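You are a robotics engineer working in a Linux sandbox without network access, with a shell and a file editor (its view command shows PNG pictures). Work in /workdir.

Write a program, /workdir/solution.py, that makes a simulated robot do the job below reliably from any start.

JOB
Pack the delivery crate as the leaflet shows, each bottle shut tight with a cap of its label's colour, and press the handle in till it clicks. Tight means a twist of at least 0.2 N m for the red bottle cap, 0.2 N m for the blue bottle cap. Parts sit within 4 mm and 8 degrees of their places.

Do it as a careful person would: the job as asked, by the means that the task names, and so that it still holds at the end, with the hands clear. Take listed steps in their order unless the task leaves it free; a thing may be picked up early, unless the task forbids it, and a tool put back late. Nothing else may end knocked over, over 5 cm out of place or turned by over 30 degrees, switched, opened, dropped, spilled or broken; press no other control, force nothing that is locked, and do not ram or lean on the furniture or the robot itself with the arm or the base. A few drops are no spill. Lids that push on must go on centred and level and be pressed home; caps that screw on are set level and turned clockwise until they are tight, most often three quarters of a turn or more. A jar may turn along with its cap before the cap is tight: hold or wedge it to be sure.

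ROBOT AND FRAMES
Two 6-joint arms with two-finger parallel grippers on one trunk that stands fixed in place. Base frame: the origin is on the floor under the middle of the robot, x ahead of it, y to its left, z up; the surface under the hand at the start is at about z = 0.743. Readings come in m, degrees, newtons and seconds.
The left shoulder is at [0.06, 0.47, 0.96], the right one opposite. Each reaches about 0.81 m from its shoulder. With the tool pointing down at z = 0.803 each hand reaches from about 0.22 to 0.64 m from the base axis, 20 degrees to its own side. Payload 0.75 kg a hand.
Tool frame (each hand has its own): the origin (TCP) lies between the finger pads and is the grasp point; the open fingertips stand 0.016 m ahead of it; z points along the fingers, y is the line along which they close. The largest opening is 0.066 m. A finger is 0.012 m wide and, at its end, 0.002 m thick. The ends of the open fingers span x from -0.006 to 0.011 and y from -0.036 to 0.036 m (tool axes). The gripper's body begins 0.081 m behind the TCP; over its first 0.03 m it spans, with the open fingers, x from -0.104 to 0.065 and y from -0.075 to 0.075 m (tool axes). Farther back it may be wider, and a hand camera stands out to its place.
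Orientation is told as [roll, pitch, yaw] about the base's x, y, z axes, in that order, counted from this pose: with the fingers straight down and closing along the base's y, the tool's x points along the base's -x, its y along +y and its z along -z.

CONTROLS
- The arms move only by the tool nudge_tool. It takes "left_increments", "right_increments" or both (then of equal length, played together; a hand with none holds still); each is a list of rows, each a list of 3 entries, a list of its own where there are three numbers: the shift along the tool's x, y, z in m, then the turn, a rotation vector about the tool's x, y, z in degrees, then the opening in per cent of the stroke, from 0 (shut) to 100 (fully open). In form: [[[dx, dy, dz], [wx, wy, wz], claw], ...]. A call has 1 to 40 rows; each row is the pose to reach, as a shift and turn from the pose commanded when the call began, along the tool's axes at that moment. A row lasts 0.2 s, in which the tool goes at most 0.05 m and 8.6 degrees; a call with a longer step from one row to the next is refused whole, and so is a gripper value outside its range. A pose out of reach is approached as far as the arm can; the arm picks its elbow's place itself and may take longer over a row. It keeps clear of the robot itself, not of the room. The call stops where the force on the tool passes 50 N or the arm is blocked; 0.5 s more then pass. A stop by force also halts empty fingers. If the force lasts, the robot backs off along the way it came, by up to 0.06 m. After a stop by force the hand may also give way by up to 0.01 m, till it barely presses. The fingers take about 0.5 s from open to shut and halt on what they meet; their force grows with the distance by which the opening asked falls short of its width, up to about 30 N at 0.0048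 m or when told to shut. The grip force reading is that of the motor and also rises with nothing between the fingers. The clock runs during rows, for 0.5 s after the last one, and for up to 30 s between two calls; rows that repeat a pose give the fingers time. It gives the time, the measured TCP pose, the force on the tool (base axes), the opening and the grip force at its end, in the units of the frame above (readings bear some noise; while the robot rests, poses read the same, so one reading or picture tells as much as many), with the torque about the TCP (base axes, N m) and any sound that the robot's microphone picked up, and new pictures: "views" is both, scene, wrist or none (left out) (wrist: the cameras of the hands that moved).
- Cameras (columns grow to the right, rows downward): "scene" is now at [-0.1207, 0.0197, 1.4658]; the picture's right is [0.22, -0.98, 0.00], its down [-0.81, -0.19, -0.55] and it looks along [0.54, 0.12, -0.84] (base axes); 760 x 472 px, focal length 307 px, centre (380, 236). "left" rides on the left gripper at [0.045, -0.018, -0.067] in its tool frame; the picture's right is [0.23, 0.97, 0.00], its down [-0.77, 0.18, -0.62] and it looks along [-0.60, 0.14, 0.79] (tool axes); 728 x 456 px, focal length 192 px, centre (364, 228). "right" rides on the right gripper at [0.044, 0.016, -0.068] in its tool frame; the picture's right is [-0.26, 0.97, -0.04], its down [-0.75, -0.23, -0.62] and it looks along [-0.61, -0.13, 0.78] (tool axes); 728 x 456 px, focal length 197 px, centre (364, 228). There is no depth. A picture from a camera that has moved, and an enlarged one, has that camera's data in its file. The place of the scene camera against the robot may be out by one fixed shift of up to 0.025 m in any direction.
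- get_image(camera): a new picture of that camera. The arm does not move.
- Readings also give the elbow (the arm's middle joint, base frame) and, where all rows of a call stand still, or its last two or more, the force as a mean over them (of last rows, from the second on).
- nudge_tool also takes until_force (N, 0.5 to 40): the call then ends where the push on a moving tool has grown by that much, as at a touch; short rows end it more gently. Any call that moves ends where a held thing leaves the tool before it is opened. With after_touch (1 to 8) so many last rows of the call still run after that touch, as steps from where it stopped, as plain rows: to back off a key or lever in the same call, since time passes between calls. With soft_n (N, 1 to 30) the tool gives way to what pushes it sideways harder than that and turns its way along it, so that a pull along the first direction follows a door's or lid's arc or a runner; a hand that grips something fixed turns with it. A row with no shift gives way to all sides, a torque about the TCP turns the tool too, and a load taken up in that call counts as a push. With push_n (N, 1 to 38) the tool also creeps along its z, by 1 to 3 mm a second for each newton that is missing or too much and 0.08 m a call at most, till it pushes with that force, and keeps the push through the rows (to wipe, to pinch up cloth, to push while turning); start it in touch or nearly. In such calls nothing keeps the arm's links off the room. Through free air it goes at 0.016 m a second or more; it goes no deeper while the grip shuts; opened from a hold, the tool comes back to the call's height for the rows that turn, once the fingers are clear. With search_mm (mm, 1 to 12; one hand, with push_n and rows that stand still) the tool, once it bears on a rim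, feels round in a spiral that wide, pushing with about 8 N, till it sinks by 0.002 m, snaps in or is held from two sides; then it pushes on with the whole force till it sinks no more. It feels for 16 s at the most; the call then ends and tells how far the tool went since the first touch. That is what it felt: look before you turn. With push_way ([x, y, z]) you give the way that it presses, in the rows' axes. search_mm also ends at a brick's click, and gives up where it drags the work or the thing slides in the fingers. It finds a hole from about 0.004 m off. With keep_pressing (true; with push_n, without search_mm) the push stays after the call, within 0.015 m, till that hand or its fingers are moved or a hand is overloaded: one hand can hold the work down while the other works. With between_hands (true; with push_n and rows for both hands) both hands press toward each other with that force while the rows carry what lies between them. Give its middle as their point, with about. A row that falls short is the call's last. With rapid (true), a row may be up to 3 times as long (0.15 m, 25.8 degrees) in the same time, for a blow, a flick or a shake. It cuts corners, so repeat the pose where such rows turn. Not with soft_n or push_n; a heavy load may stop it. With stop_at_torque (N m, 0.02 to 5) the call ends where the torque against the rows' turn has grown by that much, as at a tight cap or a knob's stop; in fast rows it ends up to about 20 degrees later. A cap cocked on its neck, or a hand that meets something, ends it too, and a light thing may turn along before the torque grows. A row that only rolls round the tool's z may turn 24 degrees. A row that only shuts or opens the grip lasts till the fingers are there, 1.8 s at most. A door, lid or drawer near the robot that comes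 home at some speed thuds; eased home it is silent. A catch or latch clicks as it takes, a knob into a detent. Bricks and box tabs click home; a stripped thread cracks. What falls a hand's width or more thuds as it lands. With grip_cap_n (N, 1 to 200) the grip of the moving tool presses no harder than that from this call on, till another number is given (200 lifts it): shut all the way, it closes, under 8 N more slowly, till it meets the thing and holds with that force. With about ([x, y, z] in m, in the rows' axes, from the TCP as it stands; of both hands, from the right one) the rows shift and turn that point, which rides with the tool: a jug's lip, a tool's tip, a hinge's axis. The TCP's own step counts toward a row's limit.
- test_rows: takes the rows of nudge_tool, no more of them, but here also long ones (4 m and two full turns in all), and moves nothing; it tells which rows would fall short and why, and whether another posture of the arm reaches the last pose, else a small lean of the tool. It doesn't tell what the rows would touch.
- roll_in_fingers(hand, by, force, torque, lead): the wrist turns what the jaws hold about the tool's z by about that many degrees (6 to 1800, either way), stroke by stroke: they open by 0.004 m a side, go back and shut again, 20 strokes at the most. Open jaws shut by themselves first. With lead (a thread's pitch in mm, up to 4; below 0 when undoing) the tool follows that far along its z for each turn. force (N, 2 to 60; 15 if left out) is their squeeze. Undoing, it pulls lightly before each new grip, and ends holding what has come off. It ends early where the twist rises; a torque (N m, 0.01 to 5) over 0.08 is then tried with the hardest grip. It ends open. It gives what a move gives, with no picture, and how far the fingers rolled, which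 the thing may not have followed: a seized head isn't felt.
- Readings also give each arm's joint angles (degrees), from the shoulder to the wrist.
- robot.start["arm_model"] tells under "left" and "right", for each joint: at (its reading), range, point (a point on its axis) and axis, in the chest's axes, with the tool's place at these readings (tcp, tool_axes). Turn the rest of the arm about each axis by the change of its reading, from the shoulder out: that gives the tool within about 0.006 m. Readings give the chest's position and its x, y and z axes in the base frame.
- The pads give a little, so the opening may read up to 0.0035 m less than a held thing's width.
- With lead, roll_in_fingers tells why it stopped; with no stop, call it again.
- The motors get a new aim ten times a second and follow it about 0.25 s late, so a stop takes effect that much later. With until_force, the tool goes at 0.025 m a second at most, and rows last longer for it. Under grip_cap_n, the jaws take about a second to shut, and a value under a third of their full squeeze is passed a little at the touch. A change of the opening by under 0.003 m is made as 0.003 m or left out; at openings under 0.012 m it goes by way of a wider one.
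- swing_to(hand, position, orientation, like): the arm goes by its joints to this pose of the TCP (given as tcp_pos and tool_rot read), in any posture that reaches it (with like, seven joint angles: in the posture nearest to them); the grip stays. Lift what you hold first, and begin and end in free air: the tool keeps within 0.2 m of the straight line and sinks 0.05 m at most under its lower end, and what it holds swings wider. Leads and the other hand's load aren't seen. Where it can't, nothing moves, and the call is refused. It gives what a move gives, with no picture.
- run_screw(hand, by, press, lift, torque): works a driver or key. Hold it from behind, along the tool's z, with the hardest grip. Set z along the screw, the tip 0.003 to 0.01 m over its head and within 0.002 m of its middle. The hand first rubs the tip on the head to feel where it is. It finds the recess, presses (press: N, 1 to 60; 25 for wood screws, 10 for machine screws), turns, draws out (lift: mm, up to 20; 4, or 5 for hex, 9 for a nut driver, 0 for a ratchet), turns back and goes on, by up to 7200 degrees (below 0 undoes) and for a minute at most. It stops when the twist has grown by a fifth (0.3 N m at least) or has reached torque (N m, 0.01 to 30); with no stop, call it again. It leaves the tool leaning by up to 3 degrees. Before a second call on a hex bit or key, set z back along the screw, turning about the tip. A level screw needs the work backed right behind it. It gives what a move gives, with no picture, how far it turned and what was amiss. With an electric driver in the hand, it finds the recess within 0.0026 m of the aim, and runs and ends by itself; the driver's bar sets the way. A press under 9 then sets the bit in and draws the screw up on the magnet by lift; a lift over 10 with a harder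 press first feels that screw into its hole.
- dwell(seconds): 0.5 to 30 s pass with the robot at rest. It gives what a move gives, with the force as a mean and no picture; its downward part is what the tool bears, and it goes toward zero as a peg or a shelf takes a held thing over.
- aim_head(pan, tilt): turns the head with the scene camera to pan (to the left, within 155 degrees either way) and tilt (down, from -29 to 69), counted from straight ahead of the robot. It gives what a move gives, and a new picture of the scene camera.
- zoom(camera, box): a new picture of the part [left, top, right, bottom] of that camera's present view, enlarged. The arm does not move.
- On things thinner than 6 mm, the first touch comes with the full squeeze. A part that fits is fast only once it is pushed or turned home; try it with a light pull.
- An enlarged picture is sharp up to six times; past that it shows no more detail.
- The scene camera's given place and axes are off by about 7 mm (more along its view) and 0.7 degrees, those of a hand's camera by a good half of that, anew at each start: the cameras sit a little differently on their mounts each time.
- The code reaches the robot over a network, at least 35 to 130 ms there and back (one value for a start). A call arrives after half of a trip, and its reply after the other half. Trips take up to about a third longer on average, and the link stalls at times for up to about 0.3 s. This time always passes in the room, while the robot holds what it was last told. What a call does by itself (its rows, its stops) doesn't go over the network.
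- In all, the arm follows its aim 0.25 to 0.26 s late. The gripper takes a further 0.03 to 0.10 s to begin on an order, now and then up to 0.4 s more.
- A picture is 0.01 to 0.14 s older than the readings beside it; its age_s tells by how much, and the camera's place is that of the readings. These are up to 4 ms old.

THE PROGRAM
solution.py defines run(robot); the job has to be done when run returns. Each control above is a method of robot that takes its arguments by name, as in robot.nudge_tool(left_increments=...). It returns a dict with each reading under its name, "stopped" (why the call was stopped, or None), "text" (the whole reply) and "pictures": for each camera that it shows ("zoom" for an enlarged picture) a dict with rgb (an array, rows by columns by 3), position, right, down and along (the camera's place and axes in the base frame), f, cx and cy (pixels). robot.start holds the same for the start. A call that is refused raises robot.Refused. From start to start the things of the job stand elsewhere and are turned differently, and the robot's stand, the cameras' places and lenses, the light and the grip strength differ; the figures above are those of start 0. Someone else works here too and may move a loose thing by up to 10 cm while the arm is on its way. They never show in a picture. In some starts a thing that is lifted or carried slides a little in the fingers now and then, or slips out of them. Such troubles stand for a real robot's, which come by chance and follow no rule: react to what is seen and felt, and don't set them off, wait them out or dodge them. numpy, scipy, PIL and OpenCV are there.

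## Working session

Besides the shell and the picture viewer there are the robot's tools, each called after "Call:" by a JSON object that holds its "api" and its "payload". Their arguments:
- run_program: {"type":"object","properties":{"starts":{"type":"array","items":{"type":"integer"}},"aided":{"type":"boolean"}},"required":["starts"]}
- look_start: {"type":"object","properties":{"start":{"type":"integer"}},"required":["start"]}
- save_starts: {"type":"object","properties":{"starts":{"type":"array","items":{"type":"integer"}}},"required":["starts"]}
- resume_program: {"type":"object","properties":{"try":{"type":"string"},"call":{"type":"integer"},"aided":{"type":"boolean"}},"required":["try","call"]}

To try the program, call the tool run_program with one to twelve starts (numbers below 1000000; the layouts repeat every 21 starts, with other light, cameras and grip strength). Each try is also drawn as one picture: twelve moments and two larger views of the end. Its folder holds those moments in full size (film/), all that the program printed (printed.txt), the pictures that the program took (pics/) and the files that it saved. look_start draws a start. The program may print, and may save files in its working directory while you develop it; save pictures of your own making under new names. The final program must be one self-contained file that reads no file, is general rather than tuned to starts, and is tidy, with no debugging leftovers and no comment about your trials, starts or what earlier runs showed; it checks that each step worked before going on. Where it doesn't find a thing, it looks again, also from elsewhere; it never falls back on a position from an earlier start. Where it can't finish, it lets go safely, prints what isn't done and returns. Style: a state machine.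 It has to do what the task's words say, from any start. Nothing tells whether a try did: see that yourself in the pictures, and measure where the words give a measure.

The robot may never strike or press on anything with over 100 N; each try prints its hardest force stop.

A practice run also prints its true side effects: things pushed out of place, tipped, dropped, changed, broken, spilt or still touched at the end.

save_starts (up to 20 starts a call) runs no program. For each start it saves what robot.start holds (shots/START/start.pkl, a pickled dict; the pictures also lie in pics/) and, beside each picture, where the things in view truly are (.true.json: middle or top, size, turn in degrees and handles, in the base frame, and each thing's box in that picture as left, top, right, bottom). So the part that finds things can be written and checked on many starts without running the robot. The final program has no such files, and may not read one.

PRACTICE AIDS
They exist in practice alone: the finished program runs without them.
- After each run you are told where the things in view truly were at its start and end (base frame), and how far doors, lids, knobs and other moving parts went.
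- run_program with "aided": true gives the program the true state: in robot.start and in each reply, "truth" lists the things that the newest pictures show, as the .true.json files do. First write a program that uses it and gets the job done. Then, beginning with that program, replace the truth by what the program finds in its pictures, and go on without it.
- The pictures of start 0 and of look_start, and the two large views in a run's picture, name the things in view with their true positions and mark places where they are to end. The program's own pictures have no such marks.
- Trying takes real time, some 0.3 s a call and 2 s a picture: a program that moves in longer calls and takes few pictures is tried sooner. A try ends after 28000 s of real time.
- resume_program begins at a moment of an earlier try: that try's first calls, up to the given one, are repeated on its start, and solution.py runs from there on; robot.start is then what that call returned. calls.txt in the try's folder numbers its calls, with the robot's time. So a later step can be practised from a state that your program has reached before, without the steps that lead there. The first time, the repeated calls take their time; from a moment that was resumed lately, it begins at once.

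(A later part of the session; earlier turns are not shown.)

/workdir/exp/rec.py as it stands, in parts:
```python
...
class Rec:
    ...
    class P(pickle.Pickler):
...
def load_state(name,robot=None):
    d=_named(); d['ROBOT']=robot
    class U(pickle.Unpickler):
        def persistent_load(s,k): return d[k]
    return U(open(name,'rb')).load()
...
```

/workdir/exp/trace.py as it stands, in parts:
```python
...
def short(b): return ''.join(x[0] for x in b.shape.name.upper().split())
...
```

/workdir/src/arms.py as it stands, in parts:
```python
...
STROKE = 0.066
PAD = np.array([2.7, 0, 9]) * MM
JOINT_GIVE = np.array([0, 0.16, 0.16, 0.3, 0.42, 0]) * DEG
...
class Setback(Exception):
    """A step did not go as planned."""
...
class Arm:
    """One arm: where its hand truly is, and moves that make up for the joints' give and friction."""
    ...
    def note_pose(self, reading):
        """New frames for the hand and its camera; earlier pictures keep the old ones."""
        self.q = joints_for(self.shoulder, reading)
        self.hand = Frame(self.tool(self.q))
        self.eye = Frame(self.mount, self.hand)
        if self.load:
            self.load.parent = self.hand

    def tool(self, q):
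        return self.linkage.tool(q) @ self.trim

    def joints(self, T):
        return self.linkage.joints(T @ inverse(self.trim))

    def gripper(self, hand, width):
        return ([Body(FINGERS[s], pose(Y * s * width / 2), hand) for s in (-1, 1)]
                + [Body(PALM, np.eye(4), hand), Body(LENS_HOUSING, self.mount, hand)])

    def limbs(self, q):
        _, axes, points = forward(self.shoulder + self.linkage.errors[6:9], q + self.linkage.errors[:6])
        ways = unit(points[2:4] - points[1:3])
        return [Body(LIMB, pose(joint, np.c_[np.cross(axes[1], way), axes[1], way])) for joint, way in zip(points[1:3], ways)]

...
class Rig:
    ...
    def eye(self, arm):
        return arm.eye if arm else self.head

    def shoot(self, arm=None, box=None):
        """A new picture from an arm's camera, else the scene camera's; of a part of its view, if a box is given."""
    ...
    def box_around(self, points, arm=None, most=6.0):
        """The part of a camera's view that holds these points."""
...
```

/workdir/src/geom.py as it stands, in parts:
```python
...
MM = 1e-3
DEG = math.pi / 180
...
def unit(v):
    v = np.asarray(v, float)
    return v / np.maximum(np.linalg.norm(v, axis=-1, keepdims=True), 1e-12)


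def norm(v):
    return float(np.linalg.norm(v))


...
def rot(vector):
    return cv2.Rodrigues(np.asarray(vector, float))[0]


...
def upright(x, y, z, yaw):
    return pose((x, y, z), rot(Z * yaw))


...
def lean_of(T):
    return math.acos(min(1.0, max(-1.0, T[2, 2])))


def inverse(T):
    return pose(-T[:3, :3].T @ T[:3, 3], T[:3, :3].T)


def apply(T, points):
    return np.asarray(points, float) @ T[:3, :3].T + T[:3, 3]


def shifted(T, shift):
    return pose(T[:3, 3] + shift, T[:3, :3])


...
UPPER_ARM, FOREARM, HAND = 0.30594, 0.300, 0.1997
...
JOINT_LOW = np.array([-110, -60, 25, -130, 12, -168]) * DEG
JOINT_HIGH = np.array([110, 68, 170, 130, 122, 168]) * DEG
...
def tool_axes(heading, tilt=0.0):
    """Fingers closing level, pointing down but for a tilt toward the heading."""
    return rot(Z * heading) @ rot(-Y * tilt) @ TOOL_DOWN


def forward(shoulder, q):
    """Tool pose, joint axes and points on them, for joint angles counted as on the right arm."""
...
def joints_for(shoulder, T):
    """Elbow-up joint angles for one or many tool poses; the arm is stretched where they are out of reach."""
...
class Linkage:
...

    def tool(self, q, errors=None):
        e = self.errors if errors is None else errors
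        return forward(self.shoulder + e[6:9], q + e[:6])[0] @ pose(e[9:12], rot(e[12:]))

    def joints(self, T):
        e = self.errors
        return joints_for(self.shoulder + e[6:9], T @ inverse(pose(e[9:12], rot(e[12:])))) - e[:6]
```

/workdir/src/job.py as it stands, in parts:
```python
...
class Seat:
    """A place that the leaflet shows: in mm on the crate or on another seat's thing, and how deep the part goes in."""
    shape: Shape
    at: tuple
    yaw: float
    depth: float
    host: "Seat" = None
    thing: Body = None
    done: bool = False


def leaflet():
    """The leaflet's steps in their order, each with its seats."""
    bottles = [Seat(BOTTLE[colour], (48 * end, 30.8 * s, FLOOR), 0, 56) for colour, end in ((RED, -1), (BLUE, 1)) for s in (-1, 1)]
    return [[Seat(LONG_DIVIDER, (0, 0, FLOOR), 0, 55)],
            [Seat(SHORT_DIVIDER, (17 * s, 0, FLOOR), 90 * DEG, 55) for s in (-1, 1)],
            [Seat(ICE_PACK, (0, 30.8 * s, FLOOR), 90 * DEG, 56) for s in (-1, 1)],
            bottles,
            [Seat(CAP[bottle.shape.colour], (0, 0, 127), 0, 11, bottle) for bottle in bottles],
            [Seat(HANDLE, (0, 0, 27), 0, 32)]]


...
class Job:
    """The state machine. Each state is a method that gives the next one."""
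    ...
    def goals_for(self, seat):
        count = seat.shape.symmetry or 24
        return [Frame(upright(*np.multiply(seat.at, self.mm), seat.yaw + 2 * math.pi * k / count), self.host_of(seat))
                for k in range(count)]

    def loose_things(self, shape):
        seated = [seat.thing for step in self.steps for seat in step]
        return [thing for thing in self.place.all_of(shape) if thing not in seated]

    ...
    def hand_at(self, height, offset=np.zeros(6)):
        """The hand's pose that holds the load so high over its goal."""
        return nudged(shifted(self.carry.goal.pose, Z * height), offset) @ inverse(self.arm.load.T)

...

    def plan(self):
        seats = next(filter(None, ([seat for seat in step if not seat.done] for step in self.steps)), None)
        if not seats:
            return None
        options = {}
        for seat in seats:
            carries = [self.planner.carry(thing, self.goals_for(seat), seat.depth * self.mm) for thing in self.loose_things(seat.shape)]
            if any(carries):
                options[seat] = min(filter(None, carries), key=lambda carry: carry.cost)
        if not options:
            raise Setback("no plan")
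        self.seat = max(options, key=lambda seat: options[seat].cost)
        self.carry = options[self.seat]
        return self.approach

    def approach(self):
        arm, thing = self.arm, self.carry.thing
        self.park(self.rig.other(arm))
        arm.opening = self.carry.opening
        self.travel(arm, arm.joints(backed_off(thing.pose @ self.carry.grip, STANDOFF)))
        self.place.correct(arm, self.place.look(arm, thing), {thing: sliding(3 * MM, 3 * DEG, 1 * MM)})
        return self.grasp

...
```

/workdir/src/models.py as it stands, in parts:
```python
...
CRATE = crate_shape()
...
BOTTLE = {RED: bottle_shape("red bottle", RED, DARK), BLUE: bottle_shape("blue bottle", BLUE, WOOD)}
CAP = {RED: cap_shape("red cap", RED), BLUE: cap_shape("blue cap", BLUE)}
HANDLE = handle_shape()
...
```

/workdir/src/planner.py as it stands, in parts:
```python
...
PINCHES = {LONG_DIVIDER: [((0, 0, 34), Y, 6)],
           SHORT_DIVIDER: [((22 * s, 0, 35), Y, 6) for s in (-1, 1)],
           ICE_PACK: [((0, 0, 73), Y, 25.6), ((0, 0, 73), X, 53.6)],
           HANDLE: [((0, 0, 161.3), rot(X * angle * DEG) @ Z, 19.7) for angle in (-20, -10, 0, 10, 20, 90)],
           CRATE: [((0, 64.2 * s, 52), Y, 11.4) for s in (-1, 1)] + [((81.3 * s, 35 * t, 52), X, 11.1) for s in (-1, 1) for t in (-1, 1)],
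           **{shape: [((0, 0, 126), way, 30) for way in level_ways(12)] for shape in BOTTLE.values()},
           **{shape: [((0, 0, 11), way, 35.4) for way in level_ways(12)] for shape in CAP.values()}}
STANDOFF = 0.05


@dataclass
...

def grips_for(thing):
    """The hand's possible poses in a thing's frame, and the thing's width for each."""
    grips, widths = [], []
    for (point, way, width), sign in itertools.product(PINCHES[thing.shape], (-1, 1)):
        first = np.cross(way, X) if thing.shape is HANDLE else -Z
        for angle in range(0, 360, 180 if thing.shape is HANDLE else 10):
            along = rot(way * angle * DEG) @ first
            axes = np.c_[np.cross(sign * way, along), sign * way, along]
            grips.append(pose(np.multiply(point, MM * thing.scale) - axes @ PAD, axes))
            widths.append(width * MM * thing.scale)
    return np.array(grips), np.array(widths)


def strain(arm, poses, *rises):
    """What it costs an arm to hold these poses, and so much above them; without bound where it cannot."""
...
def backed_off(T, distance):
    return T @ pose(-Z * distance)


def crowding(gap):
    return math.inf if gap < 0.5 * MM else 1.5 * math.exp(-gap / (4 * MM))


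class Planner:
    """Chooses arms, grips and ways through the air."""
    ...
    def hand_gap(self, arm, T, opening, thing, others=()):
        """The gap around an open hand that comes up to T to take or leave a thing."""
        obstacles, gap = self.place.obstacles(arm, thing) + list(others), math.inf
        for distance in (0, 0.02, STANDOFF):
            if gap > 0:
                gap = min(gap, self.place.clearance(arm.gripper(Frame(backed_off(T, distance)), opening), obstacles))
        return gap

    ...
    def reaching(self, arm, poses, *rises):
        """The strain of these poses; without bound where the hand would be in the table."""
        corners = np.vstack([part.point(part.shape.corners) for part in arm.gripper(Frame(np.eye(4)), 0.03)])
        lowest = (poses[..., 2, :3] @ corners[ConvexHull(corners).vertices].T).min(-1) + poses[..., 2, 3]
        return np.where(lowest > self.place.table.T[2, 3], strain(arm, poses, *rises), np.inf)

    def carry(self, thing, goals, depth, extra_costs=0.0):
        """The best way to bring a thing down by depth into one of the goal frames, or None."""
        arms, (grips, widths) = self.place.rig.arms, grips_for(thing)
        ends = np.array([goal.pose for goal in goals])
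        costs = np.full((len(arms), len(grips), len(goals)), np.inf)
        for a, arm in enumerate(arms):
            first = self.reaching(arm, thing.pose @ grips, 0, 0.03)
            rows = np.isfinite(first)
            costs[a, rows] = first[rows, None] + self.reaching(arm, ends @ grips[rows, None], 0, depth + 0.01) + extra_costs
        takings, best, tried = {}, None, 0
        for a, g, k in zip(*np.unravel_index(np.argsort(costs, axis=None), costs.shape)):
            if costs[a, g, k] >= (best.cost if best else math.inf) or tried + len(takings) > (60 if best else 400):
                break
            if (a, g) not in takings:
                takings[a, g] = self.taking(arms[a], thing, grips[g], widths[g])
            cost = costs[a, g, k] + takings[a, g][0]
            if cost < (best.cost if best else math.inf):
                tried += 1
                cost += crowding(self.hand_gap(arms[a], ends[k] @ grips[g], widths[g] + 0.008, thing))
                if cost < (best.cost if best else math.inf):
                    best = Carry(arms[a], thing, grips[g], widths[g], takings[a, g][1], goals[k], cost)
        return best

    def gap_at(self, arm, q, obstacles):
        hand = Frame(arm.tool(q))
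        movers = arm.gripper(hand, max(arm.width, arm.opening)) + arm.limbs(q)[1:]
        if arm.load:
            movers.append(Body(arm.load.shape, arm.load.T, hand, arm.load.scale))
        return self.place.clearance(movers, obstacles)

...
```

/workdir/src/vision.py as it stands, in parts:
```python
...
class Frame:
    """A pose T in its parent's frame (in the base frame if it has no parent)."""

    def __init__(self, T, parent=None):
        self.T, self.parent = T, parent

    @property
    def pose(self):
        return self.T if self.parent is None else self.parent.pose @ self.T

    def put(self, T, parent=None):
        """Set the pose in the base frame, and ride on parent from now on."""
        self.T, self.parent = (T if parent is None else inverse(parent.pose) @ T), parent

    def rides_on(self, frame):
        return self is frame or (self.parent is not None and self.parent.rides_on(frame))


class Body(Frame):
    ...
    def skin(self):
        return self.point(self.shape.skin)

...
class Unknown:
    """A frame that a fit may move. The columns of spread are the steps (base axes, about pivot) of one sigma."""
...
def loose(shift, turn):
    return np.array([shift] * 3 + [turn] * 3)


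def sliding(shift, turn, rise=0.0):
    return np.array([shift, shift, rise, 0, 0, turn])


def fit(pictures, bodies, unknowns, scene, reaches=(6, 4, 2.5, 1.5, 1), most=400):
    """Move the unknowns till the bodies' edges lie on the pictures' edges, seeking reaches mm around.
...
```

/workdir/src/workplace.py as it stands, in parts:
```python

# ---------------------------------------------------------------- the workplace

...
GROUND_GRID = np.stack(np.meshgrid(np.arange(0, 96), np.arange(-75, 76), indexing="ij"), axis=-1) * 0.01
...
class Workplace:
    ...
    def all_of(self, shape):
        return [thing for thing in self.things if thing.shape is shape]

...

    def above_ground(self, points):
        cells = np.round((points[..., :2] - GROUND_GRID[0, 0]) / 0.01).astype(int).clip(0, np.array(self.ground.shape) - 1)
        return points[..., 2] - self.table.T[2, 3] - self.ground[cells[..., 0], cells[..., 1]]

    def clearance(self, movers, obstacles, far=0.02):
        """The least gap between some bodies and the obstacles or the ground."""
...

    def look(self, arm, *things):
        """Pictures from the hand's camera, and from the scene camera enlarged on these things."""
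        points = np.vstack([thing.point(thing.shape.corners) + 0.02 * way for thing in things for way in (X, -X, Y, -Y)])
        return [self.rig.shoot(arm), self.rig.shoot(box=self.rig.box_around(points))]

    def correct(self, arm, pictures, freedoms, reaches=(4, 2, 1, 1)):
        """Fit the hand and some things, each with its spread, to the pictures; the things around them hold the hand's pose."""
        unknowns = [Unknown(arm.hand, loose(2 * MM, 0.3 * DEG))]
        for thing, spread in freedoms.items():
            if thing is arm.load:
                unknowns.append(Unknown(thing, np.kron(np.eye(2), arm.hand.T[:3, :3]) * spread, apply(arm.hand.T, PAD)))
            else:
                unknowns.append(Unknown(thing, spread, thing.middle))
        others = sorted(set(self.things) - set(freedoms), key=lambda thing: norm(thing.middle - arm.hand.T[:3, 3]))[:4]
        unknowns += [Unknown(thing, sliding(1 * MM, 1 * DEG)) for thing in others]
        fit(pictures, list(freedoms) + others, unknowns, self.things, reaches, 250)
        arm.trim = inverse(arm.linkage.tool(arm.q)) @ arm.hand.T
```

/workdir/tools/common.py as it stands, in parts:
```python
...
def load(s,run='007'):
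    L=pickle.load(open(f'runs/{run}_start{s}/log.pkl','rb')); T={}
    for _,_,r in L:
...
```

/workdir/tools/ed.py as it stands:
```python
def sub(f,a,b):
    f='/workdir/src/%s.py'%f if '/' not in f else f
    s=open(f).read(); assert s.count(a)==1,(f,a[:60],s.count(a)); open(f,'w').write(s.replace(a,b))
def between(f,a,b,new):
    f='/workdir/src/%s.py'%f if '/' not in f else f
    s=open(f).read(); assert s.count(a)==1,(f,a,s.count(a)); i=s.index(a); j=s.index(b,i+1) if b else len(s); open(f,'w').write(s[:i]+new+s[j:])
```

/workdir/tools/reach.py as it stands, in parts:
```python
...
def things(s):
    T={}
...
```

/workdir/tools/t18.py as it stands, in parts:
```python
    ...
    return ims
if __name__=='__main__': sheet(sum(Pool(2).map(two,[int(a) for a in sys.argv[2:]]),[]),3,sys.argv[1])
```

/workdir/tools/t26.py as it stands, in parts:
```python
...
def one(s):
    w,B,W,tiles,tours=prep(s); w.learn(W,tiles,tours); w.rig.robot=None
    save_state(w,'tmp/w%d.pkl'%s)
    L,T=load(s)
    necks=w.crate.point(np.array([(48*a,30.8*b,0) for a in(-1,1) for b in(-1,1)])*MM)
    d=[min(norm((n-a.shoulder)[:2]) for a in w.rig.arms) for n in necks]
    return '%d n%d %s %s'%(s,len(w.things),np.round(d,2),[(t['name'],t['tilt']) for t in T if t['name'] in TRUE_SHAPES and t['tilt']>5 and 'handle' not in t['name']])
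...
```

```bash
cd /workdir && export OMP_NUM_THREADS=1 OPENBLAS_NUM_THREADS=1 && PYTHONPATH=tools python3 - <<'E'
from ed import *
sub('planner','''           HANDLE: [((0, 0, 161.3), rot(X * angle * DEG) @ Z, 19.7) for angle in (-20, -10, 0, 10, 20, 90)],
           CRATE: [((0, 64.2 * s, 52), Y, 11.4) for s in (-1, 1)] + [((81.3 * s, 35 * t, 52), X, 11.1) for s in (-1, 1) for t in (-1, 1)],
''','''           HANDLE: [((0, 0, 161.3), rot(X * angle * DEG) @ Z, 19.7) for angle in (0, 60, 75, 90, 105, 120)],
''')
sub('planner','''        first = np.cross(way, X) if thing.shape is HANDLE else -Z
        for angle in range(0, 360, 180 if thing.shape is HANDLE else 10):
''','''        first, pad = (X, PAD + 1 * MM * Z) if thing.shape is HANDLE else (Z, PAD)
        for angle in range(0, 360, 10):
''')
sub('planner','- axes @ PAD, axes))','- axes @ pad, axes))')
between('planner','    def gap_at(',None,'''    def relay(self, thing, goals, depth):
        """The best way to set a thing down where an arm can take it on to one of the goals, or None."""
        (spots, rooms), (grips, widths) = self.place.free_spots(thing), grips_for(thing)
        if not spots:
            return None
        starts, ends = (np.array([frame.pose for frame in frames]) for frames in (spots, goals))
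        onward = np.full(len(spots), np.inf)
        for arm in self.place.rig.arms:
            last = self.reaching(arm, ends @ grips[:, None], 0, depth + 0.01)
            rows = np.flatnonzero(np.isfinite(last.min(1)))
            costs = self.reaching(arm, starts @ grips[rows, None], 0, 0.03) + last[rows].min(1, keepdims=True)
            for k in np.argsort(costs.min(1))[:60:2]:
                gap = self.hand_gap(arm, ends[last[rows[k]].argmin()] @ grips[rows[k]], widths[rows[k]] + 0.008, thing)
                onward = np.minimum(onward, costs[k] + crowding(gap))
        return self.carry(thing, spots, 0.01, 1 + onward + 3 * np.exp(-rooms / 0.025))

    def stroke(self, cap):
        """An arm, and its hand's turns for one clockwise stroke around a cap: as long and as upright as can be."""
        best, point = (math.inf, None, None), cap.point(np.multiply(PINCHES[cap.shape][0][0], MM))
        for tilt, sign, arm in itertools.product((0, 10, 15, 20, 25, 30, 35, 40, 45), (1, -1), self.place.rig.arms):
            if tilt / 15 + 0.7 >= best[0]:
                break
            turns = np.array([pose(rotation=tool_axes(-heading * DEG, sign * tilt * DEG)) @ pose(-PAD) for heading in range(0, 360, 10)])
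            poses, obstacles = pose(point) @ turns, self.place.obstacles(arm, cap, cap.parent)
            costs, rolls = strain(arm, poses, 0, 0.025), arm.joints(poses)[:, 5]
            for k in np.flatnonzero(np.isfinite(costs)):
                costs[k] += crowding(self.place.clearance(arm.gripper(Frame(poses[k]), 0.05), obstacles) - 3 * MM)
            for first, count in itertools.product(range(36), range(4, 19)):
                rows = (first + np.arange(count + 1)) % 36
                cost = tilt / 15 + 12 / count + costs[rows].max()
                if cost < best[0] and np.abs(np.diff(rolls[rows])).max() < 1:
                    best = cost, arm, turns[rows]
        if best[1] is None:
            raise Setback(f"no hand can turn the {cap.shape.name}")
        return best[1:]

    def push(self, thing, point, opening):
        """An arm, and the pose in a thing's frame in which its fingertips, astride its x, rest on a point of it."""
        leans = itertools.product(range(-60, 61, 10), range(-20, 21, 10), (0, math.pi))
        touches = np.array([pose(point, rot(X * aside * DEG) @ tool_axes(heading, tilt * DEG)) @ pose(-TIP) for tilt, aside, heading in leans])
        options = [(cost + 2 * abs(touch[1, 2]), arm, touch) for arm in self.place.rig.arms
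                   for cost, touch in zip(strain(arm, thing.pose @ touches, -0.02, 0.02), touches)]
        for cost, arm, touch in sorted(options, key=lambda option: option[0]):
            if cost < math.inf and self.hand_gap(arm, thing.pose @ touch, opening, thing) > 4 * MM:
                return arm, touch
        raise Setback(f"no hand can press the {thing.shape.name}")

    def gap_at(self, arm, q, obstacles):
        hand = Frame(arm.tool(q))
        movers = arm.gripper(hand, max(arm.width, arm.opening)) + arm.limbs(q)[1:]
        if arm.load:
            movers.append(Body(arm.load.shape, arm.load.T, hand, arm.load.scale))
        return self.place.clearance(movers, obstacles)

    def route(self, arm, end):
        """Joint angles that lead the arm through free air to those of end, no higher than needed. Bottles stay upright."""
        def raised(q, level, retreat):
            T = arm.tool(q)
            rise = max(0, level - T[2, 3])
            wrist = apply(T, -HAND * Z) + Z * rise - arm.shoulder
            retreat = max(min(retreat, norm(wrist[:2]) - 0.25), norm(wrist[:2]) - math.sqrt(0.596 ** 2 - wrist[2] ** 2) if rise else 0, 0)
            return arm.joints(shifted(T, Z * rise - unit(wrist * (1, 1, 0)) * retreat))

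        obstacles, legs = self.place.obstacles(arm), {}
        ends = [(arm.tool(q)[:3, 3], self.gap_at(arm, q, obstacles)) for q in (arm.q, end)]
        may_tip = not (arm.load and arm.load.shape in BOTTLE.values())

        def is_free(q):
            wanted = min(gap - 1.5 * MM + 0.08 * norm((arm.tool(q)[:3, 3] - point) * (1, 1, 0.1)) for point, gap in ends)
            return self.gap_at(arm, q, obstacles) >= min(wanted, 0.012)

        def leg(a, b):
            key = tuple(np.r_[a, b].round(4))
            if key not in legs:
                legs[key] = None
                for move in [arm.swing] + [arm.sweep] * may_tip:
                    steps = move(a, b, 0.012)
                    if steps and all(is_free(q) for k in (2, 0, 1, 3) for q in steps[k::4]):
                        legs[key] = steps[::-3][::-1] + [b]
                        break
            return legs[key]

        lowest = min(point[2] for point, _ in ends)
        for retreat, level in itertools.product((0, 0.08, 0.2), np.arange(lowest, max(1.15, lowest + 0.1), 0.02)):
            corners = np.array([raised(arm.q, level, 0), raised(arm.q, level, retreat), raised(end, level, retreat), raised(end, level, 0)])
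            if not may_tip and np.any(corners != corners.clip(JOINT_LOW - 2 * DEG, JOINT_HIGH + 2 * DEG)):
                continue
            corners = [arm.q, *corners.clip(JOINT_LOW - 2 * DEG, JOINT_HIGH + 2 * DEG), end]
            pairs = [(a, b) for a, b in zip(corners, corners[1:]) if np.abs(a - b).max() > 1e-4]
            if all(leg(a, b) for a, b in pairs):
                return [q for a, b in pairs for q in leg(a, b)] or [end]
        raise Setback(f"the {arm.side} arm has no free way")
''')
sub('arms','PAD = np.array([2.7, 0, 9]) * MM','PAD, TIP = np.array([[2.7, 0, 9], [2.7, 0, 16]]) * MM')
sub('workplace','''    def above_ground(self, points):
        cells = np.round((points[..., :2] - GROUND_GRID[0, 0]) / 0.01).astype(int).clip(0, np.array(self.ground.shape) - 1)
        return points[..., 2] - self.table.T[2, 3] - self.ground[cells[..., 0], cells[..., 1]]
''','''    def cells(self, points):
        return np.round((points[..., :2] - GROUND_GRID[0, 0]) / 0.01).astype(np.int32).clip(0, np.array(self.ground.shape, np.int32) - 1)

    def above_ground(self, points):
        return points[:, 2] - self.table.T[2, 3] - self.ground[tuple(self.cells(points).T)]

    def free_spots(self, thing, count=150):
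        """Some frames in which a thing could rest on the table as it does now, and the room around each."""
        taken = np.uint8(~self.top | (self.ground > 0) | (GROUND_GRID[..., 0] < 0.2))
        for other in self.things:
            if other is not thing:
                cv2.fillConvexPoly(taken, cv2.convexHull(self.cells(other.skin)[:, ::-1].copy()), 1)
        room, random = ndimage.distance_transform_edt(1 - taken) * 0.01, np.random.default_rng(0)
        rest, spots, rooms = self.laid_down(thing), [], []
        for x, y, yaw in random.uniform((0.24, -0.35, 0), (0.6, 0.45, 2 * math.pi), (8000, 3)):
            T = upright(x, y, 0, yaw) @ shifted(rest, -thing.middle * (1, 1, 0))
            gap = room[tuple(self.cells(apply(T, thing.shape.skin[::3] * thing.scale)).T)].min()
            if gap > 0.015 and len(spots) < count:
                spots.append(Frame(inverse(self.table.T) @ T, self.table))
                rooms.append(gap)
        return spots, np.array(rooms)

    def laid_down(self, thing):
        """The nearest pose in which a thing rests flat on the table."""
        T = thing.pose
        k = np.abs(T[2, :3]).argmax()
        up = T[:3, k] * np.sign(T[2, k])
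        R = rot(unit(np.cross(up, Z)) * math.acos(min(1.0, up[2]))) @ T[:3, :3]
        x, y, _ = thing.middle - R @ thing.shape.middle * thing.scale
        return pose((x, y, self.table.T[2, 3] - (thing.shape.corners @ R[2]).min() * thing.scale), R)
''')
between('workplace','    def look(self, arm',None,'''    def look(self, arm, *things):
        """Pictures from the hand's camera, and from the two other cameras enlarged on these things."""
        points = np.vstack([thing.point(thing.shape.corners) + 0.02 * way for thing in things for way in (X, -X, Y, -Y)])
        watchers = None, self.rig.other(arm)
        return [self.rig.shoot(w, self.rig.box_around(points, w)) for w in watchers] + [self.rig.shoot(arm)]

    def correct(self, arm, pictures, freedoms, reaches=(4, 2, 1, 1)):
        """Fit the hands and some things, each with its spread, to the pictures; the things around them hold the hands' poses."""
        unknowns = [Unknown(picture.eye.parent, loose(1.5 * MM, 0.3 * DEG)) for picture in pictures if picture.eye.parent]
        for thing, spread in freedoms.items():
            if thing is arm.load:
                unknowns.append(Unknown(thing, np.kron(np.eye(2), arm.hand.T[:3, :3]) * spread, apply(arm.hand.T, PAD)))
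            else:
                unknowns.append(Unknown(thing, spread, thing.middle))
        others = [thing for thing in self.things if thing not in freedoms and thing.parent is self.table]
        others = sorted(others, key=lambda thing: norm(thing.middle - arm.hand.T[:3, 3]))[:4]
        unknowns += [Unknown(thing, sliding(0.5 * MM, 0.5 * DEG)) for thing in others]
        fit(pictures, list(freedoms) + others, unknowns, self.things, reaches, 250)
        arm.trim = inverse(arm.linkage.tool(arm.q)) @ arm.hand.T
''')
between('job','    def plan(self):','    def approach(','''    def best_carry(self, seat):
        """The best way to fill a seat, or to bring a thing nearer to it."""
        carries = []
        for method in (self.planner.carry, self.planner.relay):
            if not any(carry.cost < 3.5 for carry in carries):
                carries += filter(None, [method(thing, self.goals_for(seat), seat.depth * self.mm) for thing in self.loose_things(seat.shape)])
        return min(carries, key=lambda carry: carry.cost, default=None)

    def plan(self):
        seats = next(filter(None, ([seat for seat in step if not seat.done] for step in self.steps)), None)
        if not seats:
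            return None
        options = {seat: carry for seat in seats if (carry := self.best_carry(seat))}
        if not options:
            raise Setback("no plan")
        self.seat = max(options, key=lambda seat: options[seat].cost)
        self.carry = options[self.seat]
        return self.approach

''')
sub('job','(0, 0, 27), 0, 32)','(0, 0, 27), 0, 40)')
E
cat > tools/t27.py <<'E'
# offline dry run of the planner (teleporting)
from dev import *
from multiprocessing import Pool
def goto(job,a,q):
    p=job.planner.route(a,q); a.note_pose(forward(a.shoulder,q)[0]); return len(p)
def at(a,T): a.note_pose(forward(a.shoulder,a.joints(T))[0])
def one(s):
    w=load_state('tmp/w%d.pkl'%s); job=Job.__new__(Job); job.rig,job.place,job.planner=w.rig,w,Planner(w); job.steps,job.seat,job.carry=leaflet(),None,None
    st=pickle.load(open('shots/0/start.pkl','rb'))
    for a in w.rig.arms:
        b=Arm(w.rig,a.side,st); a.__dict__={**b.__dict__,**a.__dict__,'home':b.home}; a.note_pose(forward(a.shoulder,a.home)[0])
    out=['%d:'%s]; t0=time.time()
    try:
        while (job.choose() if hasattr(job,'choose') else job.plan()) and len(out)<40:
            c=job.carry; a=c.arm; t=c.thing; relay=c.goal.parent is w.table
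            tag='%s%s%s%.1f/%.0f'%(short(t),'*'*relay,a.side[0],c.cost,180-lean_of(t.pose@c.grip)/DEG)
            if c.cost>2.5 or relay or len(sys.argv)>1: out.append(tag)
            o=w.rig.other(a); goto(job,o,o.home); a.opening=a.width=c.opening
            goto(job,a,a.joints(backed_off(t.pose@c.grip,STANDOFF))); at(a,t.pose@c.grip); t.put(t.pose,a.hand); a.load=t; a.opening=0; a.width=c.width
            at(a,shifted(a.hand.T,.025*Z))
            try: goto(job,a,a.joints(job.hand_at((0 if relay else job.seat.depth*job.mm)+.012)))
            except Setback: out.append('NOWAY:'+tag)
            at(a,job.hand_at(0)); t.put(t.pose,c.goal.parent); a.load=None; a.width=a.opening=c.width+.01; at(a,backed_off(a.hand.T,STANDOFF))
            if relay: continue
            job.seat.thing,job.seat.done=t,True
            if t.shape in CAP.values():
                b,turns=job.planner.stroke(t)
                if len(turns)<15: out.append('(%s%.0f,%d)'%(b.side[0],180-lean_of(turns[0])/DEG,10*len(turns)-10))
            if t.shape is HANDLE:
                b,T=job.planner.push(t,Z*171*job.mm,.01); out.append('push %s%.0f'%(b.side[0],180-lean_of(T)/DEG))
    except Setback as e: out.append('FAIL %s after %s'%(e,tag))
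    print(*out,'%.0fs'%(time.time()-t0),flush=True)
if __name__=='__main__': Pool(2).map(one,[int(a) for a in sys.argv[1:]] or range(21),1)
E
time python3 tools/t27.py 0 3
```

```text
0: LDl1.0/10 SDl1.1/10 SDl0.8/10 IPl0.9/20 IPl1.5/30 BBr2.0/40 BBr2.2/40 RBl0.5/20 RBl1.0/30 BCl2.3/30 (l30,90) BCl2.3/20 (l15,90) RCl1.6/10 (l10,110) RCl1.4/10 Hr4.1/0 push l30 19s
3: LDl0.6/0 SDl0.9/10 SDl0.7/10 IPl0.4/0 IPl0.4/0 RBl1.1/30 RBr2.4/50 BBl1.3/30 BBl0.5/10 NOWAY:BBl0.5/10 BCl1.6/10 BCl1.5/10 RCl1.1/0 RCl1.3/0 FAIL no plan after RCl1.3/0 19s
real	0m20.016s
user	0m38.885s
sys	0m0.104s
```

```bash
cd /workdir && export OMP_NUM_THREADS=1 OPENBLAS_NUM_THREADS=1 && sed -i "s|except Setback: out.append('NOWAY:'+tag)|except Setback: out.append('NOWAY:'+tag); save_state(job,'tmp/noway%d.pkl'%s)|; s|out.append('FAIL %s after %s'%(e,tag))|out.append('FAIL %s after %s'%(e,tag)); save_state(job,'tmp/fail%d.pkl'%s)|" tools/t27.py && python3 tools/t27.py 3 >/dev/null; cat > tools/t28.py <<'E'
from dev import *
np.set_printoptions(precision=1)
job=load_state('tmp/noway3.pkl'); a=job.arm; P=job.planner; w=job.place
end=a.joints(job.hand_at(job.seat.depth*job.mm+.012)); ob=w.obstacles(a)
print(a.side,a.q/DEG,end/DEG,a.hand.T[:3,3]/MM,a.tool(end)[:3,3]/MM)
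for q in (a.q,end): print([round(P.gap_at(a,a.joints(shifted(a.tool(q),Z*dz)),ob)/MM,1) for dz in np.arange(0,.16,.01)])
job=load_state('tmp/fail3.pkl'); P=job.planner; w=job.place; t=w.all_of(HANDLE)[0]; seat=job.steps[-1][0]
spots,rooms=w.free_spots(t); print(len(spots),np.array([apply(s.pose,t.shape.middle)[:2] for s in spots[:12]]).T/MM)
grips,widths=grips_for(t); ends=np.array([g.pose for g in job.goals_for(seat)]); starts=np.array([s.pose for s in spots])
for arm in w.rig.arms:
    last=P.reaching(arm,ends@grips[:,None],0,.05); rows=np.flatnonzero(np.isfinite(last.min(1))&(np.arange(len(grips))<72))
    for r in rows: print(arm.side,r,grips[r,:3,2],last[r].min().round(1),P.reaching(arm,starts@grips[r],0,.03).min().round(1),round(P.hand_gap(arm,ends[last[r].argmin()]@grips[r],.028,t)/MM,1),arm.joints(ends[last[r].argmin()]@grips[r])/DEG)
E
python3 tools/t28.py
```

```text
left [-60.2  32.6  73.9  -4.9  65.3  32.4] [-35.4  37.3  55.4  -0.8  77.8   8.3] [314.3  -0.6 900. ] [523.5 136.6 952.6]
[np.float64(18.6), np.float64(19.0), np.float64(20.0), np.float64(20.0), np.float64(20.0), np.float64(20.0), np.float64(20.0), np.float64(20.0), np.float64(20.0), np.float64(20.0), np.float64(20.0), np.float64(20.0), np.float64(20.0), np.float64(20.0), np.float64(20.0), np.float64(20.0)]
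[np.float64(7.5), np.float64(7.5), np.float64(7.9), np.float64(7.9), np.float64(9.9), np.float64(11.3), np.float64(15.3), np.float64(19.3), np.float64(19.3), np.float64(20.0), np.float64(20.0), np.float64(20.0), np.float64(20.0), np.float64(20.0), np.float64(20.0), np.float64(20.0)]
150 [[ 573.4  550.5  528.7  515.4  498.4  555.1  589.3  553.1  544.6  546.   489.2  487.3]
 [ 424.3  435.1  388.4  381.9  434.6  402.9  368.3  -97.2 -240.2 -117.5  441.2  435.8]]
left 4 [0.8 0.6 0. ] 3.1 inf -9.0 [-58.   31.3 118.1 121.1  73.1 117.1]
left 5 [0.6 0.8 0. ] 2.7 inf -9.0 [-60.7  34.6 110.4 108.7  77.6 124.1]
left 6 [0.5 0.9 0. ] 2.5 inf -7.7 [-62.2  38.6 101.4  98.5  83.3 130.6]
left 7 [0.3 0.9 0. ] 2.5 inf -5.4 [-62.7  43.3  91.2  90.4  90.1 136.6]
left 8 [0.2 1.  0. ] 2.6 inf 2.1 [-62.4  48.6  79.8  84.4  97.7 142.3]
left 9 [0. 1. 0.] 3.0 inf 10.7 [-61.5  54.8  66.7  80.4 106.  148.1]
left 10 [-0.2  1.   0. ] 2.5 inf 4.5 [-15.7  54.8  66.9 -80.4 104.7  33.4]
left 11 [-0.3  0.9  0. ] 2.3 inf -5.3 [-14.7  48.6  79.9 -84.5  96.4  39.3]
left 12 [-0.5  0.9  0. ] 2.3 inf -7.1 [-14.4  43.2  91.3 -90.7  88.9  45.1]
left 13 [-0.6  0.8  0. ] 2.3 inf -9.0 [-14.9  38.6 101.5 -98.9  82.3  51.2]
left 14 [-0.8  0.6  0. ] 2.5 inf -9.0 [ -16.4   34.6  110.4 -109.2   76.7   57.9]
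left 15 [-0.9  0.5  0. ] 3.0 inf -9.0 [ -19.1   31.2  118.1 -121.9   72.4   65.1]
left 22 [-0.8 -0.6  0. ] 3.1 inf -9.0 [-58.   31.3 118.1 121.1  73.1 117.1]
left 23 [-0.6 -0.8  0. ] 2.7 0.5 -9.0 [-60.7  34.6 110.4 108.7  77.6 124.1]
left 24 [-0.5 -0.9  0. ] 2.5 0.3 -7.7 [-62.2  38.6 101.4  98.5  83.3 130.6]
left 25 [-0.3 -0.9  0. ] 2.5 0.2 -5.4 [-62.7  43.3  91.2  90.4  90.1 136.6]
left 26 [-0.2 -1.   0. ] 2.6 0.1 2.1 [-62.4  48.6  79.8  84.4  97.7 142.3]
left 27 [-0. -1.  0.] 3.0 0.1 10.7 [-61.5  54.8  66.7  80.4 106.  148.1]
left 28 [ 0.2 -1.   0. ] 2.5 0.2 4.5 [-15.7  54.8  66.9 -80.4 104.7  33.4]
left 29 [ 0.3 -0.9  0. ] 2.3 0.4 -5.3 [-14.7  48.6  79.9 -84.5  96.4  39.3]
left 30 [ 0.5 -0.9  0. ] 2.3 0.6 -7.1 [-14.4  43.2  91.3 -90.7  88.9  45.1]
left 31 [ 0.6 -0.8  0. ] 2.3 0.8 -9.0 [-14.9  38.6 101.5 -98.9  82.3  51.2]
left 32 [ 0.8 -0.6  0. ] 2.5 1.2 -9.0 [ -16.4   34.6  110.4 -109.2   76.7   57.9]
left 33 [ 0.9 -0.5  0. ] 3.0 inf -9.0 [ -19.1   31.2  118.1 -121.9   72.4   65.1]
left 40 [0.8 0.6 0. ] 3.0 inf -9.0 [-58.5  31.8 116.9 120.5  73.1 -62.3]
left 41 [0.6 0.8 0. ] 2.5 inf -9.0 [-61.   35.3 109.  108.3  77.7 -55.2]
left 42 [0.5 0.9 0. ] 2.3 inf -7.1 [-62.4  39.4  99.9  98.3  83.4 -48.6]
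left 43 [0.3 0.9 0. ] 2.3 inf -5.3 [-62.7  44.1  89.5  90.5  90.2 -42.6]
left 44 [0.2 1.  0. ] 2.4 inf 4.5 [-62.3  49.6  77.9  84.6  97.8 -36.7]
left 45 [0. 1. 0.] 2.6 inf 10.7 [-61.3  56.   64.5  80.9 106.2 -30.7]
left 46 [-0.2  1.   0. ] 2.8 inf 2.1 [ -15.5   53.8   69.   -80.1  104.7 -145.4]
left 47 [-0.3  0.9  0. ] 2.6 inf -6.1 [ -14.6   47.7   81.8  -84.5   96.4 -139.7]
left 48 [-0.5  0.9  0. ] 2.5 inf -7.7 [ -14.4   42.5   93.   -90.8   89.  -133.9]
left 49 [-0.6  0.8  0. ] 2.5 inf -9.0 [ -15.1   38.   103.   -99.2   82.4 -127.9]
left 50 [-0.8  0.6  0. ] 2.7 inf -9.0 [ -16.8   34.1  111.7 -109.8   76.9 -121.3]
left 51 [-0.9  0.5  0. ] 3.2 inf -9.0 [ -19.7   30.8  119.2 -122.6   72.6 -114.1]
left 58 [-0.8 -0.6  0. ] 3.0 1.2 -9.0 [-58.5  31.8 116.9 120.5  73.1 -62.3]
left 59 [-0.6 -0.8  0. ] 2.5 0.8 -9.0 [-61.   35.3 109.  108.3  77.7 -55.2]
left 60 [-0.5 -0.9  0. ] 2.3 0.6 -7.1 [-62.4  39.4  99.9  98.3  83.4 -48.6]
left 61 [-0.3 -0.9  0. ] 2.3 0.4 -5.3 [-62.7  44.1  89.5  90.5  90.2 -42.6]
left 62 [-0.2 -1.   0. ] 2.4 0.2 4.5 [-62.3  49.6  77.9  84.6  97.8 -36.7]
left 63 [-0. -1.  0.] 2.6 0.1 10.7 [-61.3  56.   64.5  80.9 106.2 -30.7]
left 64 [ 0.2 -1.   0. ] 2.8 0.1 2.1 [ -15.5   53.8   69.   -80.1  104.7 -145.4]
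left 65 [ 0.3 -0.9  0. ] 2.6 0.2 -6.1 [ -14.6   47.7   81.8  -84.5   96.4 -139.7]
left 66 [ 0.5 -0.9  0. ] 2.5 0.3 -7.7 [ -14.4   42.5   93.   -90.8   89.  -133.9]
left 67 [ 0.6 -0.8  0. ] 2.5 0.5 -9.0 [ -15.1   38.   103.   -99.2   82.4 -127.9]
left 68 [ 0.8 -0.6  0. ] 2.7 inf -9.0 [ -16.8   34.1  111.7 -109.8   76.9 -121.3]
left 69 [ 0.9 -0.5  0. ] 3.2 inf -9.0 [ -19.7   30.8  119.2 -122.6   72.6 -114.1]
right 7 [0.3 0.9 0. ] 3.3 inf -9.7 [  66.9   62.2   51.3 -112.1   45.9   35.2]
right 13 [-0.6  0.8  0. ] 3.8 inf -9.0 [ 45.6  61.5  52.7 118.3  46.5 147.2]
right 25 [-0.3 -0.9  0. ] 3.3 0.3 -9.7 [  66.9   62.2   51.3 -112.1   45.9   35.2]
right 31 [ 0.6 -0.8  0. ] 3.8 0.8 -9.0 [ 45.6  61.5  52.7 118.3  46.5 147.2]
right 43 [0.3 0.9 0. ] 3.6 inf -7.1 [  66.4   61.    53.4 -113.    45.9 -143.5]
right 49 [-0.6  0.8  0. ] 3.5 inf -9.0 [ 45.1  62.4  50.6 116.7  46.2 -31. ]
right 61 [-0.3 -0.9  0. ] 3.6 0.4 -7.1 [  66.4   61.    53.4 -113.    45.9 -143.5]
right 67 [ 0.6 -0.8  0. ] 3.5 0.7 -9.0 [ 45.1  62.4  50.6 116.7  46.2 -31. ]
```

```bash
cd /workdir && export OMP_NUM_THREADS=1 OPENBLAS_NUM_THREADS=1 && PYTHONPATH=tools python3 - <<'E'
from ed import *
between('workplace','    def free_spots(','    def laid_down','''    def free_spots(self, thing, point, around, count=150):
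        """Some frames in which a thing could rest on the table as it does now, with a point of it around there; and the room in each."""
        taken = np.uint8(~self.top | (self.ground > 0) | (GROUND_GRID[..., 0] < 0.2))
        for other in self.things:
            if other is not thing:
                cv2.fillConvexPoly(taken, cv2.convexHull(self.cells(other.skin)[:, ::-1].copy()), 1)
        room, random = ndimage.distance_transform_edt(1 - taken) * 0.01, np.random.default_rng(0)
        rest, spots, rooms = self.laid_down(thing), [], []
        rest = shifted(rest, -apply(rest, point * thing.scale) * (1, 1, 0))
        for x, y, yaw in random.normal((*around, 0), (0.09, 0.1, 9), (8000, 3)):
            T = upright(x, y, 0, yaw) @ rest
            gap = room[tuple(self.cells(apply(T, thing.shape.skin[::3] * thing.scale)).T)].min()
            if gap > 0.015 and len(spots) < count:
                spots.append(Frame(inverse(self.table.T) @ T, self.table))
                rooms.append(gap)
        return spots, np.array(rooms)

''')
sub('planner','''        (spots, rooms), (grips, widths) = self.place.free_spots(thing), grips_for(thing)
''','''        spots, rooms = self.place.free_spots(thing, pinch_point(thing), COMMON_GROUND)
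        grips, widths = grips_for(thing)
''')
sub('planner','STANDOFF = 0.05\n','STANDOFF = 0.05\nCOMMON_GROUND = (0.35, 0.0)\n')
sub('planner','def grips_for(thing):','''def pinch_point(thing):
    return np.multiply(PINCHES[thing.shape][0][0], MM)


def grips_for(thing):''')
sub('planner','cap.point(np.multiply(PINCHES[cap.shape][0][0], MM))','cap.point(pinch_point(cap))')
sub('planner','''    def carry(self, thing, goals, depth, extra_costs=0.0):
        """The best way to bring a thing down by depth into''','''    def carry(self, thing, goals, drop, extra_costs=0.0):
        """The best way to bring a thing plumb down by drop into''')
sub('planner','ends @ grips[rows, None], 0, depth + 0.01)','ends @ grips[rows, None], 0, drop)')
sub('planner','def relay(self, thing, goals, depth):','def relay(self, thing, goals, drop):')
sub('planner','ends @ grips[:, None], 0, depth + 0.01)','ends @ grips[:, None], 0, drop)')
sub('planner','self.carry(thing, spots, 0.01, 1 +','self.carry(thing, spots, 0.02, 1 +')
sub('planner','[:60:2]','[:60]')
between('planner','        def raised(q, level, retreat):','        obstacles, legs =','''        def rising(q, level, retreat):
            """Corners from q up to a level: plumb as far as the arm reaches, then toward the shoulder."""
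            T = arm.tool(q)
            wrist = apply(T, -HAND * Z) - arm.shoulder
            radius, rise = norm(wrist[:2]), max(0, level - T[2, 3])
            plumb = np.clip(math.sqrt(max(0, REACH ** 2 - radius ** 2)) - wrist[2], 0, rise)
            needed = max(0, radius - math.sqrt(REACH ** 2 - (wrist[2] + rise) ** 2))
            moves = (plumb, 0), (rise, needed), (rise, max(needed, min(retreat, radius - 0.25)))
            return [arm.joints(shifted(T, Z * up - unit(wrist * (1, 1, 0)) * back)) for up, back in moves]

''')
sub('planner','np.array([raised(arm.q, level, 0), raised(arm.q, level, retreat), raised(end, level, retreat), raised(end, level, 0)])','np.array(rising(arm.q, level, retreat) + rising(end, level, retreat)[::-1])')
sub('planner','STANDOFF = 0.05\n','REACH, STANDOFF = 0.598, 0.05\n')
sub('geom','''    def tool(self, q, errors=None):''','''    @property
    def base(self):
        return self.shoulder + self.errors[6:9]

    def tool(self, q, errors=None):''')
sub('geom','joints_for(self.shoulder + e[6:9], T @','joints_for(self.base, T @')
sub('arms','forward(self.shoulder + self.linkage.errors[6:9], q','forward(self.linkage.base, q')
sub('planner','wrist = apply(T, -HAND * Z) - arm.shoulder','wrist = apply(T, -HAND * Z) - arm.linkage.base')
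sub('job','''    depth: float
    host''','''    depth: float
    drop: float
    host''')
sub('job','FLOOR), 0, 56) for colour','FLOOR), 0, 56, 105) for colour')
sub('job','FLOOR), 0, 55)]','FLOOR), 0, 55, 70)]')
sub('job','90 * DEG, 55)','90 * DEG, 55, 70)')
sub('job','90 * DEG, 56)','90 * DEG, 56, 70)')
sub('job','0, 11, bottle)','0, 11, 30, bottle)')
sub('job','(0, 0, 27), 0, 40)','(0, 0, 27), 0, 40, 60)')
sub('job','method(thing, self.goals_for(seat), seat.depth * self.mm)','method(thing, self.goals_for(seat), seat.drop * self.mm)')
between('job','        options = {seat: carry','        return self.approach','''        self.seat = max(seats, key=lambda seat: min(norm(self.goals_for(seat)[0].pose[:3, 3] - arm.shoulder) for arm in self.rig.arms))
        self.carry = self.best_carry(self.seat)
        if not self.carry:
            raise Setback(f"no hand can bring the {self.seat.shape.name}")
''')
E
time python3 tools/t27.py
```

```text
0: (l30,90) (l15,90) (l10,110) Hr4.1/0 push l30 12s
2: FAIL no hand can bring the ice pack after IPl0.6/10 3s
1: IP*r4.3/20 BBl3.2/50 RB*r3.9/40 (l30,70) BCr3.1/40 (r25,90) Hr4.8/10 push l30 19s
3: FAIL no hand can bring the handle after RCl1.3/0 9s
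5: IP*r2.8/10 FAIL no hand can bring the red bottle after BBl1.8/30 8s
6: BBr2.7/50 Hr5.2/0 push l10 13s
8: RB*r4.8/50 RB*r2.5/10 (l30,90) (l10,110) (l10,110) FAIL no hand can bring the red cap after RCl1.6/10 17s
9: LDl3.6/30 IP*r3.7/10 IP*r3.3/0 IPr2.7/40 FAIL no hand can bring the ice pack after IPr2.7/40 5s
4: RB*r3.2/20 RBl2.9/40 (l15,80) BCr3.6/40 (r25,60) RCl2.9/30 H*r8.7/0 H*r8.7/0 H*r9.1/0 H*r8.8/0 H*r8.7/0 H*r9.2/0 H*r8.7/0 H*r8.7/0 H*r9.1/0 H*r8.7/0 H*r8.8/0 H*r8.7/0 H*r8.5/0 H*r8.7/0 H*r9.1/0 H*r8.7/0 H*r8.6/0 H*r8.7/0 H*r8.7/0 H*r9.1/0 H*r8.7/0 H*r8.8/0 H*r8.7/0 H*r8.5/0 H*r8.7/0 H*r9.1/0 H*r8.7/0 H*r8.6/0 H*r8.7/0 H*r8.7/0 H*r9.2/0 H*r8.7/0 H*r8.7/0 59s
10: LD*l4.2/0 LD*l6.3/10 LD*l4.5/10 LD*l5.1/10 LD*l5.7/10 LD*l5.8/10 LD*l5.5/10 LD*l5.1/10 LD*l5.6/10 LD*l5.4/10 LD*l5.1/10 LD*l5.4/10 LD*l5.1/10 LD*l5.5/10 LD*l5.1/10 LD*l5.5/10 LD*l5.1/10 LD*l5.6/10 LD*l5.3/10 LD*l5.1/10 LD*l5.4/10 LD*l5.1/10 LD*l5.4/10 LD*l5.1/10 LD*l5.5/10 LD*l5.1/10 LD*l5.5/10 LD*l5.1/10 LD*l5.6/10 LD*l5.4/10 LD*l5.1/10 LD*l5.4/10 LD*l5.1/10 LD*l5.5/10 LD*l5.1/10 LD*l5.5/10 LD*l5.1/10 LD*l5.6/10 LD*l5.3/10 16s
12: FAIL no hand can bring the short divider after SDl1.0/0 1s
11: SDl2.9/30 BBr3.1/50 BCr2.6/30 (r35,70) (l20,80) (l35,70) (l10,100) Hr4.6/0 push l40 13s
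13: Hr4.2/0 push l10 14s
14: BB*r3.3/20 (r30,80) FAIL no hand can bring the blue cap after BCr2.4/30 12s
15: LD*l4.5/0 LD*l4.4/0 LD*l4.3/0 LD*l4.4/0 LD*l4.3/0 LD*l4.4/0 LD*l4.3/0 LD*l4.4/0 LD*l4.3/0 LD*l4.4/0 LD*l4.3/0 LD*l4.4/0 LD*l4.3/0 LD*l4.4/0 LD*l4.3/0 LD*l4.4/0 LD*l4.4/0 LD*l4.3/0 LD*l4.4/0 LD*l4.3/0 LD*l4.4/0 LD*l4.3/0 LD*l4.4/0 LD*l4.4/0 LD*l4.3/0 LD*l4.4/0 LD*l4.3/0 LD*l4.4/0 LD*l4.3/0 LD*l4.4/0 LD*l4.3/0 LD*l4.4/0 LD*l4.4/0 LD*l4.3/0 LD*l4.4/0 LD*l4.3/0 LD*l4.4/0 LD*l4.3/0 LD*l4.4/0 15s
17: IP*r3.4/20 IPr2.5/30 BBr3.4/50 (r30,80) BCl3.8/40 (l10,120) FAIL no hand can bring the handle after RCl1.9/20 19s
18: FAIL no hand can bring the ice pack after SDl0.9/10 2s
16: IP*r3.4/20 IP*r2.9/10 IP*r2.6/0 IP*r2.7/0 IP*r2.7/0 IP*r2.6/0 IP*r2.7/0 IP*r2.7/10 IP*r2.9/10 IP*r2.5/0 IP*r2.7/10 IP*r2.5/0 IP*r2.7/10 IP*r2.5/0 IP*r2.6/0 IP*r2.7/10 IP*r2.5/0 IP*r2.7/10 IP*r2.5/0 IP*r2.6/0 IP*r2.7/10 IP*r2.5/0 IP*r2.6/0 IP*r2.7/10 IP*r2.5/0 IP*r2.7/10 IP*r2.5/0 IP*r2.6/0 IP*r2.7/10 IP*r2.5/0 IP*r2.7/10 IP*r2.5/0 IP*r2.6/0 IP*r2.7/10 IP*r2.5/0 IP*r2.7/10 IP*r2.5/0 IP*r2.6/0 IP*r2.7/10 45s
19: IPl3.4/40 IP*r5.5/30 RBl3.0/40 BBl3.4/50 (l20,80) BCl2.9/40 (l30,70) FAIL no hand can bring the handle after BCl2.9/40 17s
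20: IPl3.2/50 IP*r3.6/10 IP*r3.1/0 IP*r3.1/0 IP*r3.2/0 IP*r3.2/0 IP*r3.2/0 IP*r3.2/0 IP*r2.9/0 IP*r3.2/0 IP*r3.2/0 IP*r3.3/0 IP*r3.0/0 IP*r3.1/0 IP*r3.4/10 FAIL no hand can bring the ice pack after IP*r3.4/10 18smultiprocessing.pool.RemoteTraceback: 
"""
Traceback (most recent call last):
  File "/workdir/tools/t27.py", line 14, in one
    while (job.choose() if hasattr(job,'choose') else job.plan()) and len(out)<40:
                                                      ~~~~~~~~^^
  File "src/job.py", line 101, in plan
    raise Setback(f"no hand can bring the {self.seat.shape.name}")
dev.Setback: no hand can bring the long divider

During handling of the above exception, another exception occurred:

Traceback (most recent call last):
  File "/workdir/tools/t27.py", line 31, in one
    except Setback as e: out.append('FAIL %s after %s'%(e,tag)); save_state(job,'tmp/fail%d.pkl'%s)
                                                          ^^^
UnboundLocalError: cannot access local variable 'tag' where it is not associated with a value
"""

The above exception was the direct cause of the following exception:

Traceback (most recent call last):
  File "/workdir/tools/t27.py", line 33, in <module>
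    if __name__=='__main__': Pool(2).map(one,[int(a) for a in sys.argv[1:]] or range(21),1)
                             ~~~~~~~~~~~^^^^^^^^^^^^^^^^^^^^^^^^^^^^^^^^^^^^^^^^^^^^^^^^^^^
UnboundLocalError: cannot access local variable 'tag' where it is not associated with a value

real	2m44.715s
user	5m13.290s
sys	0m0.688s
```

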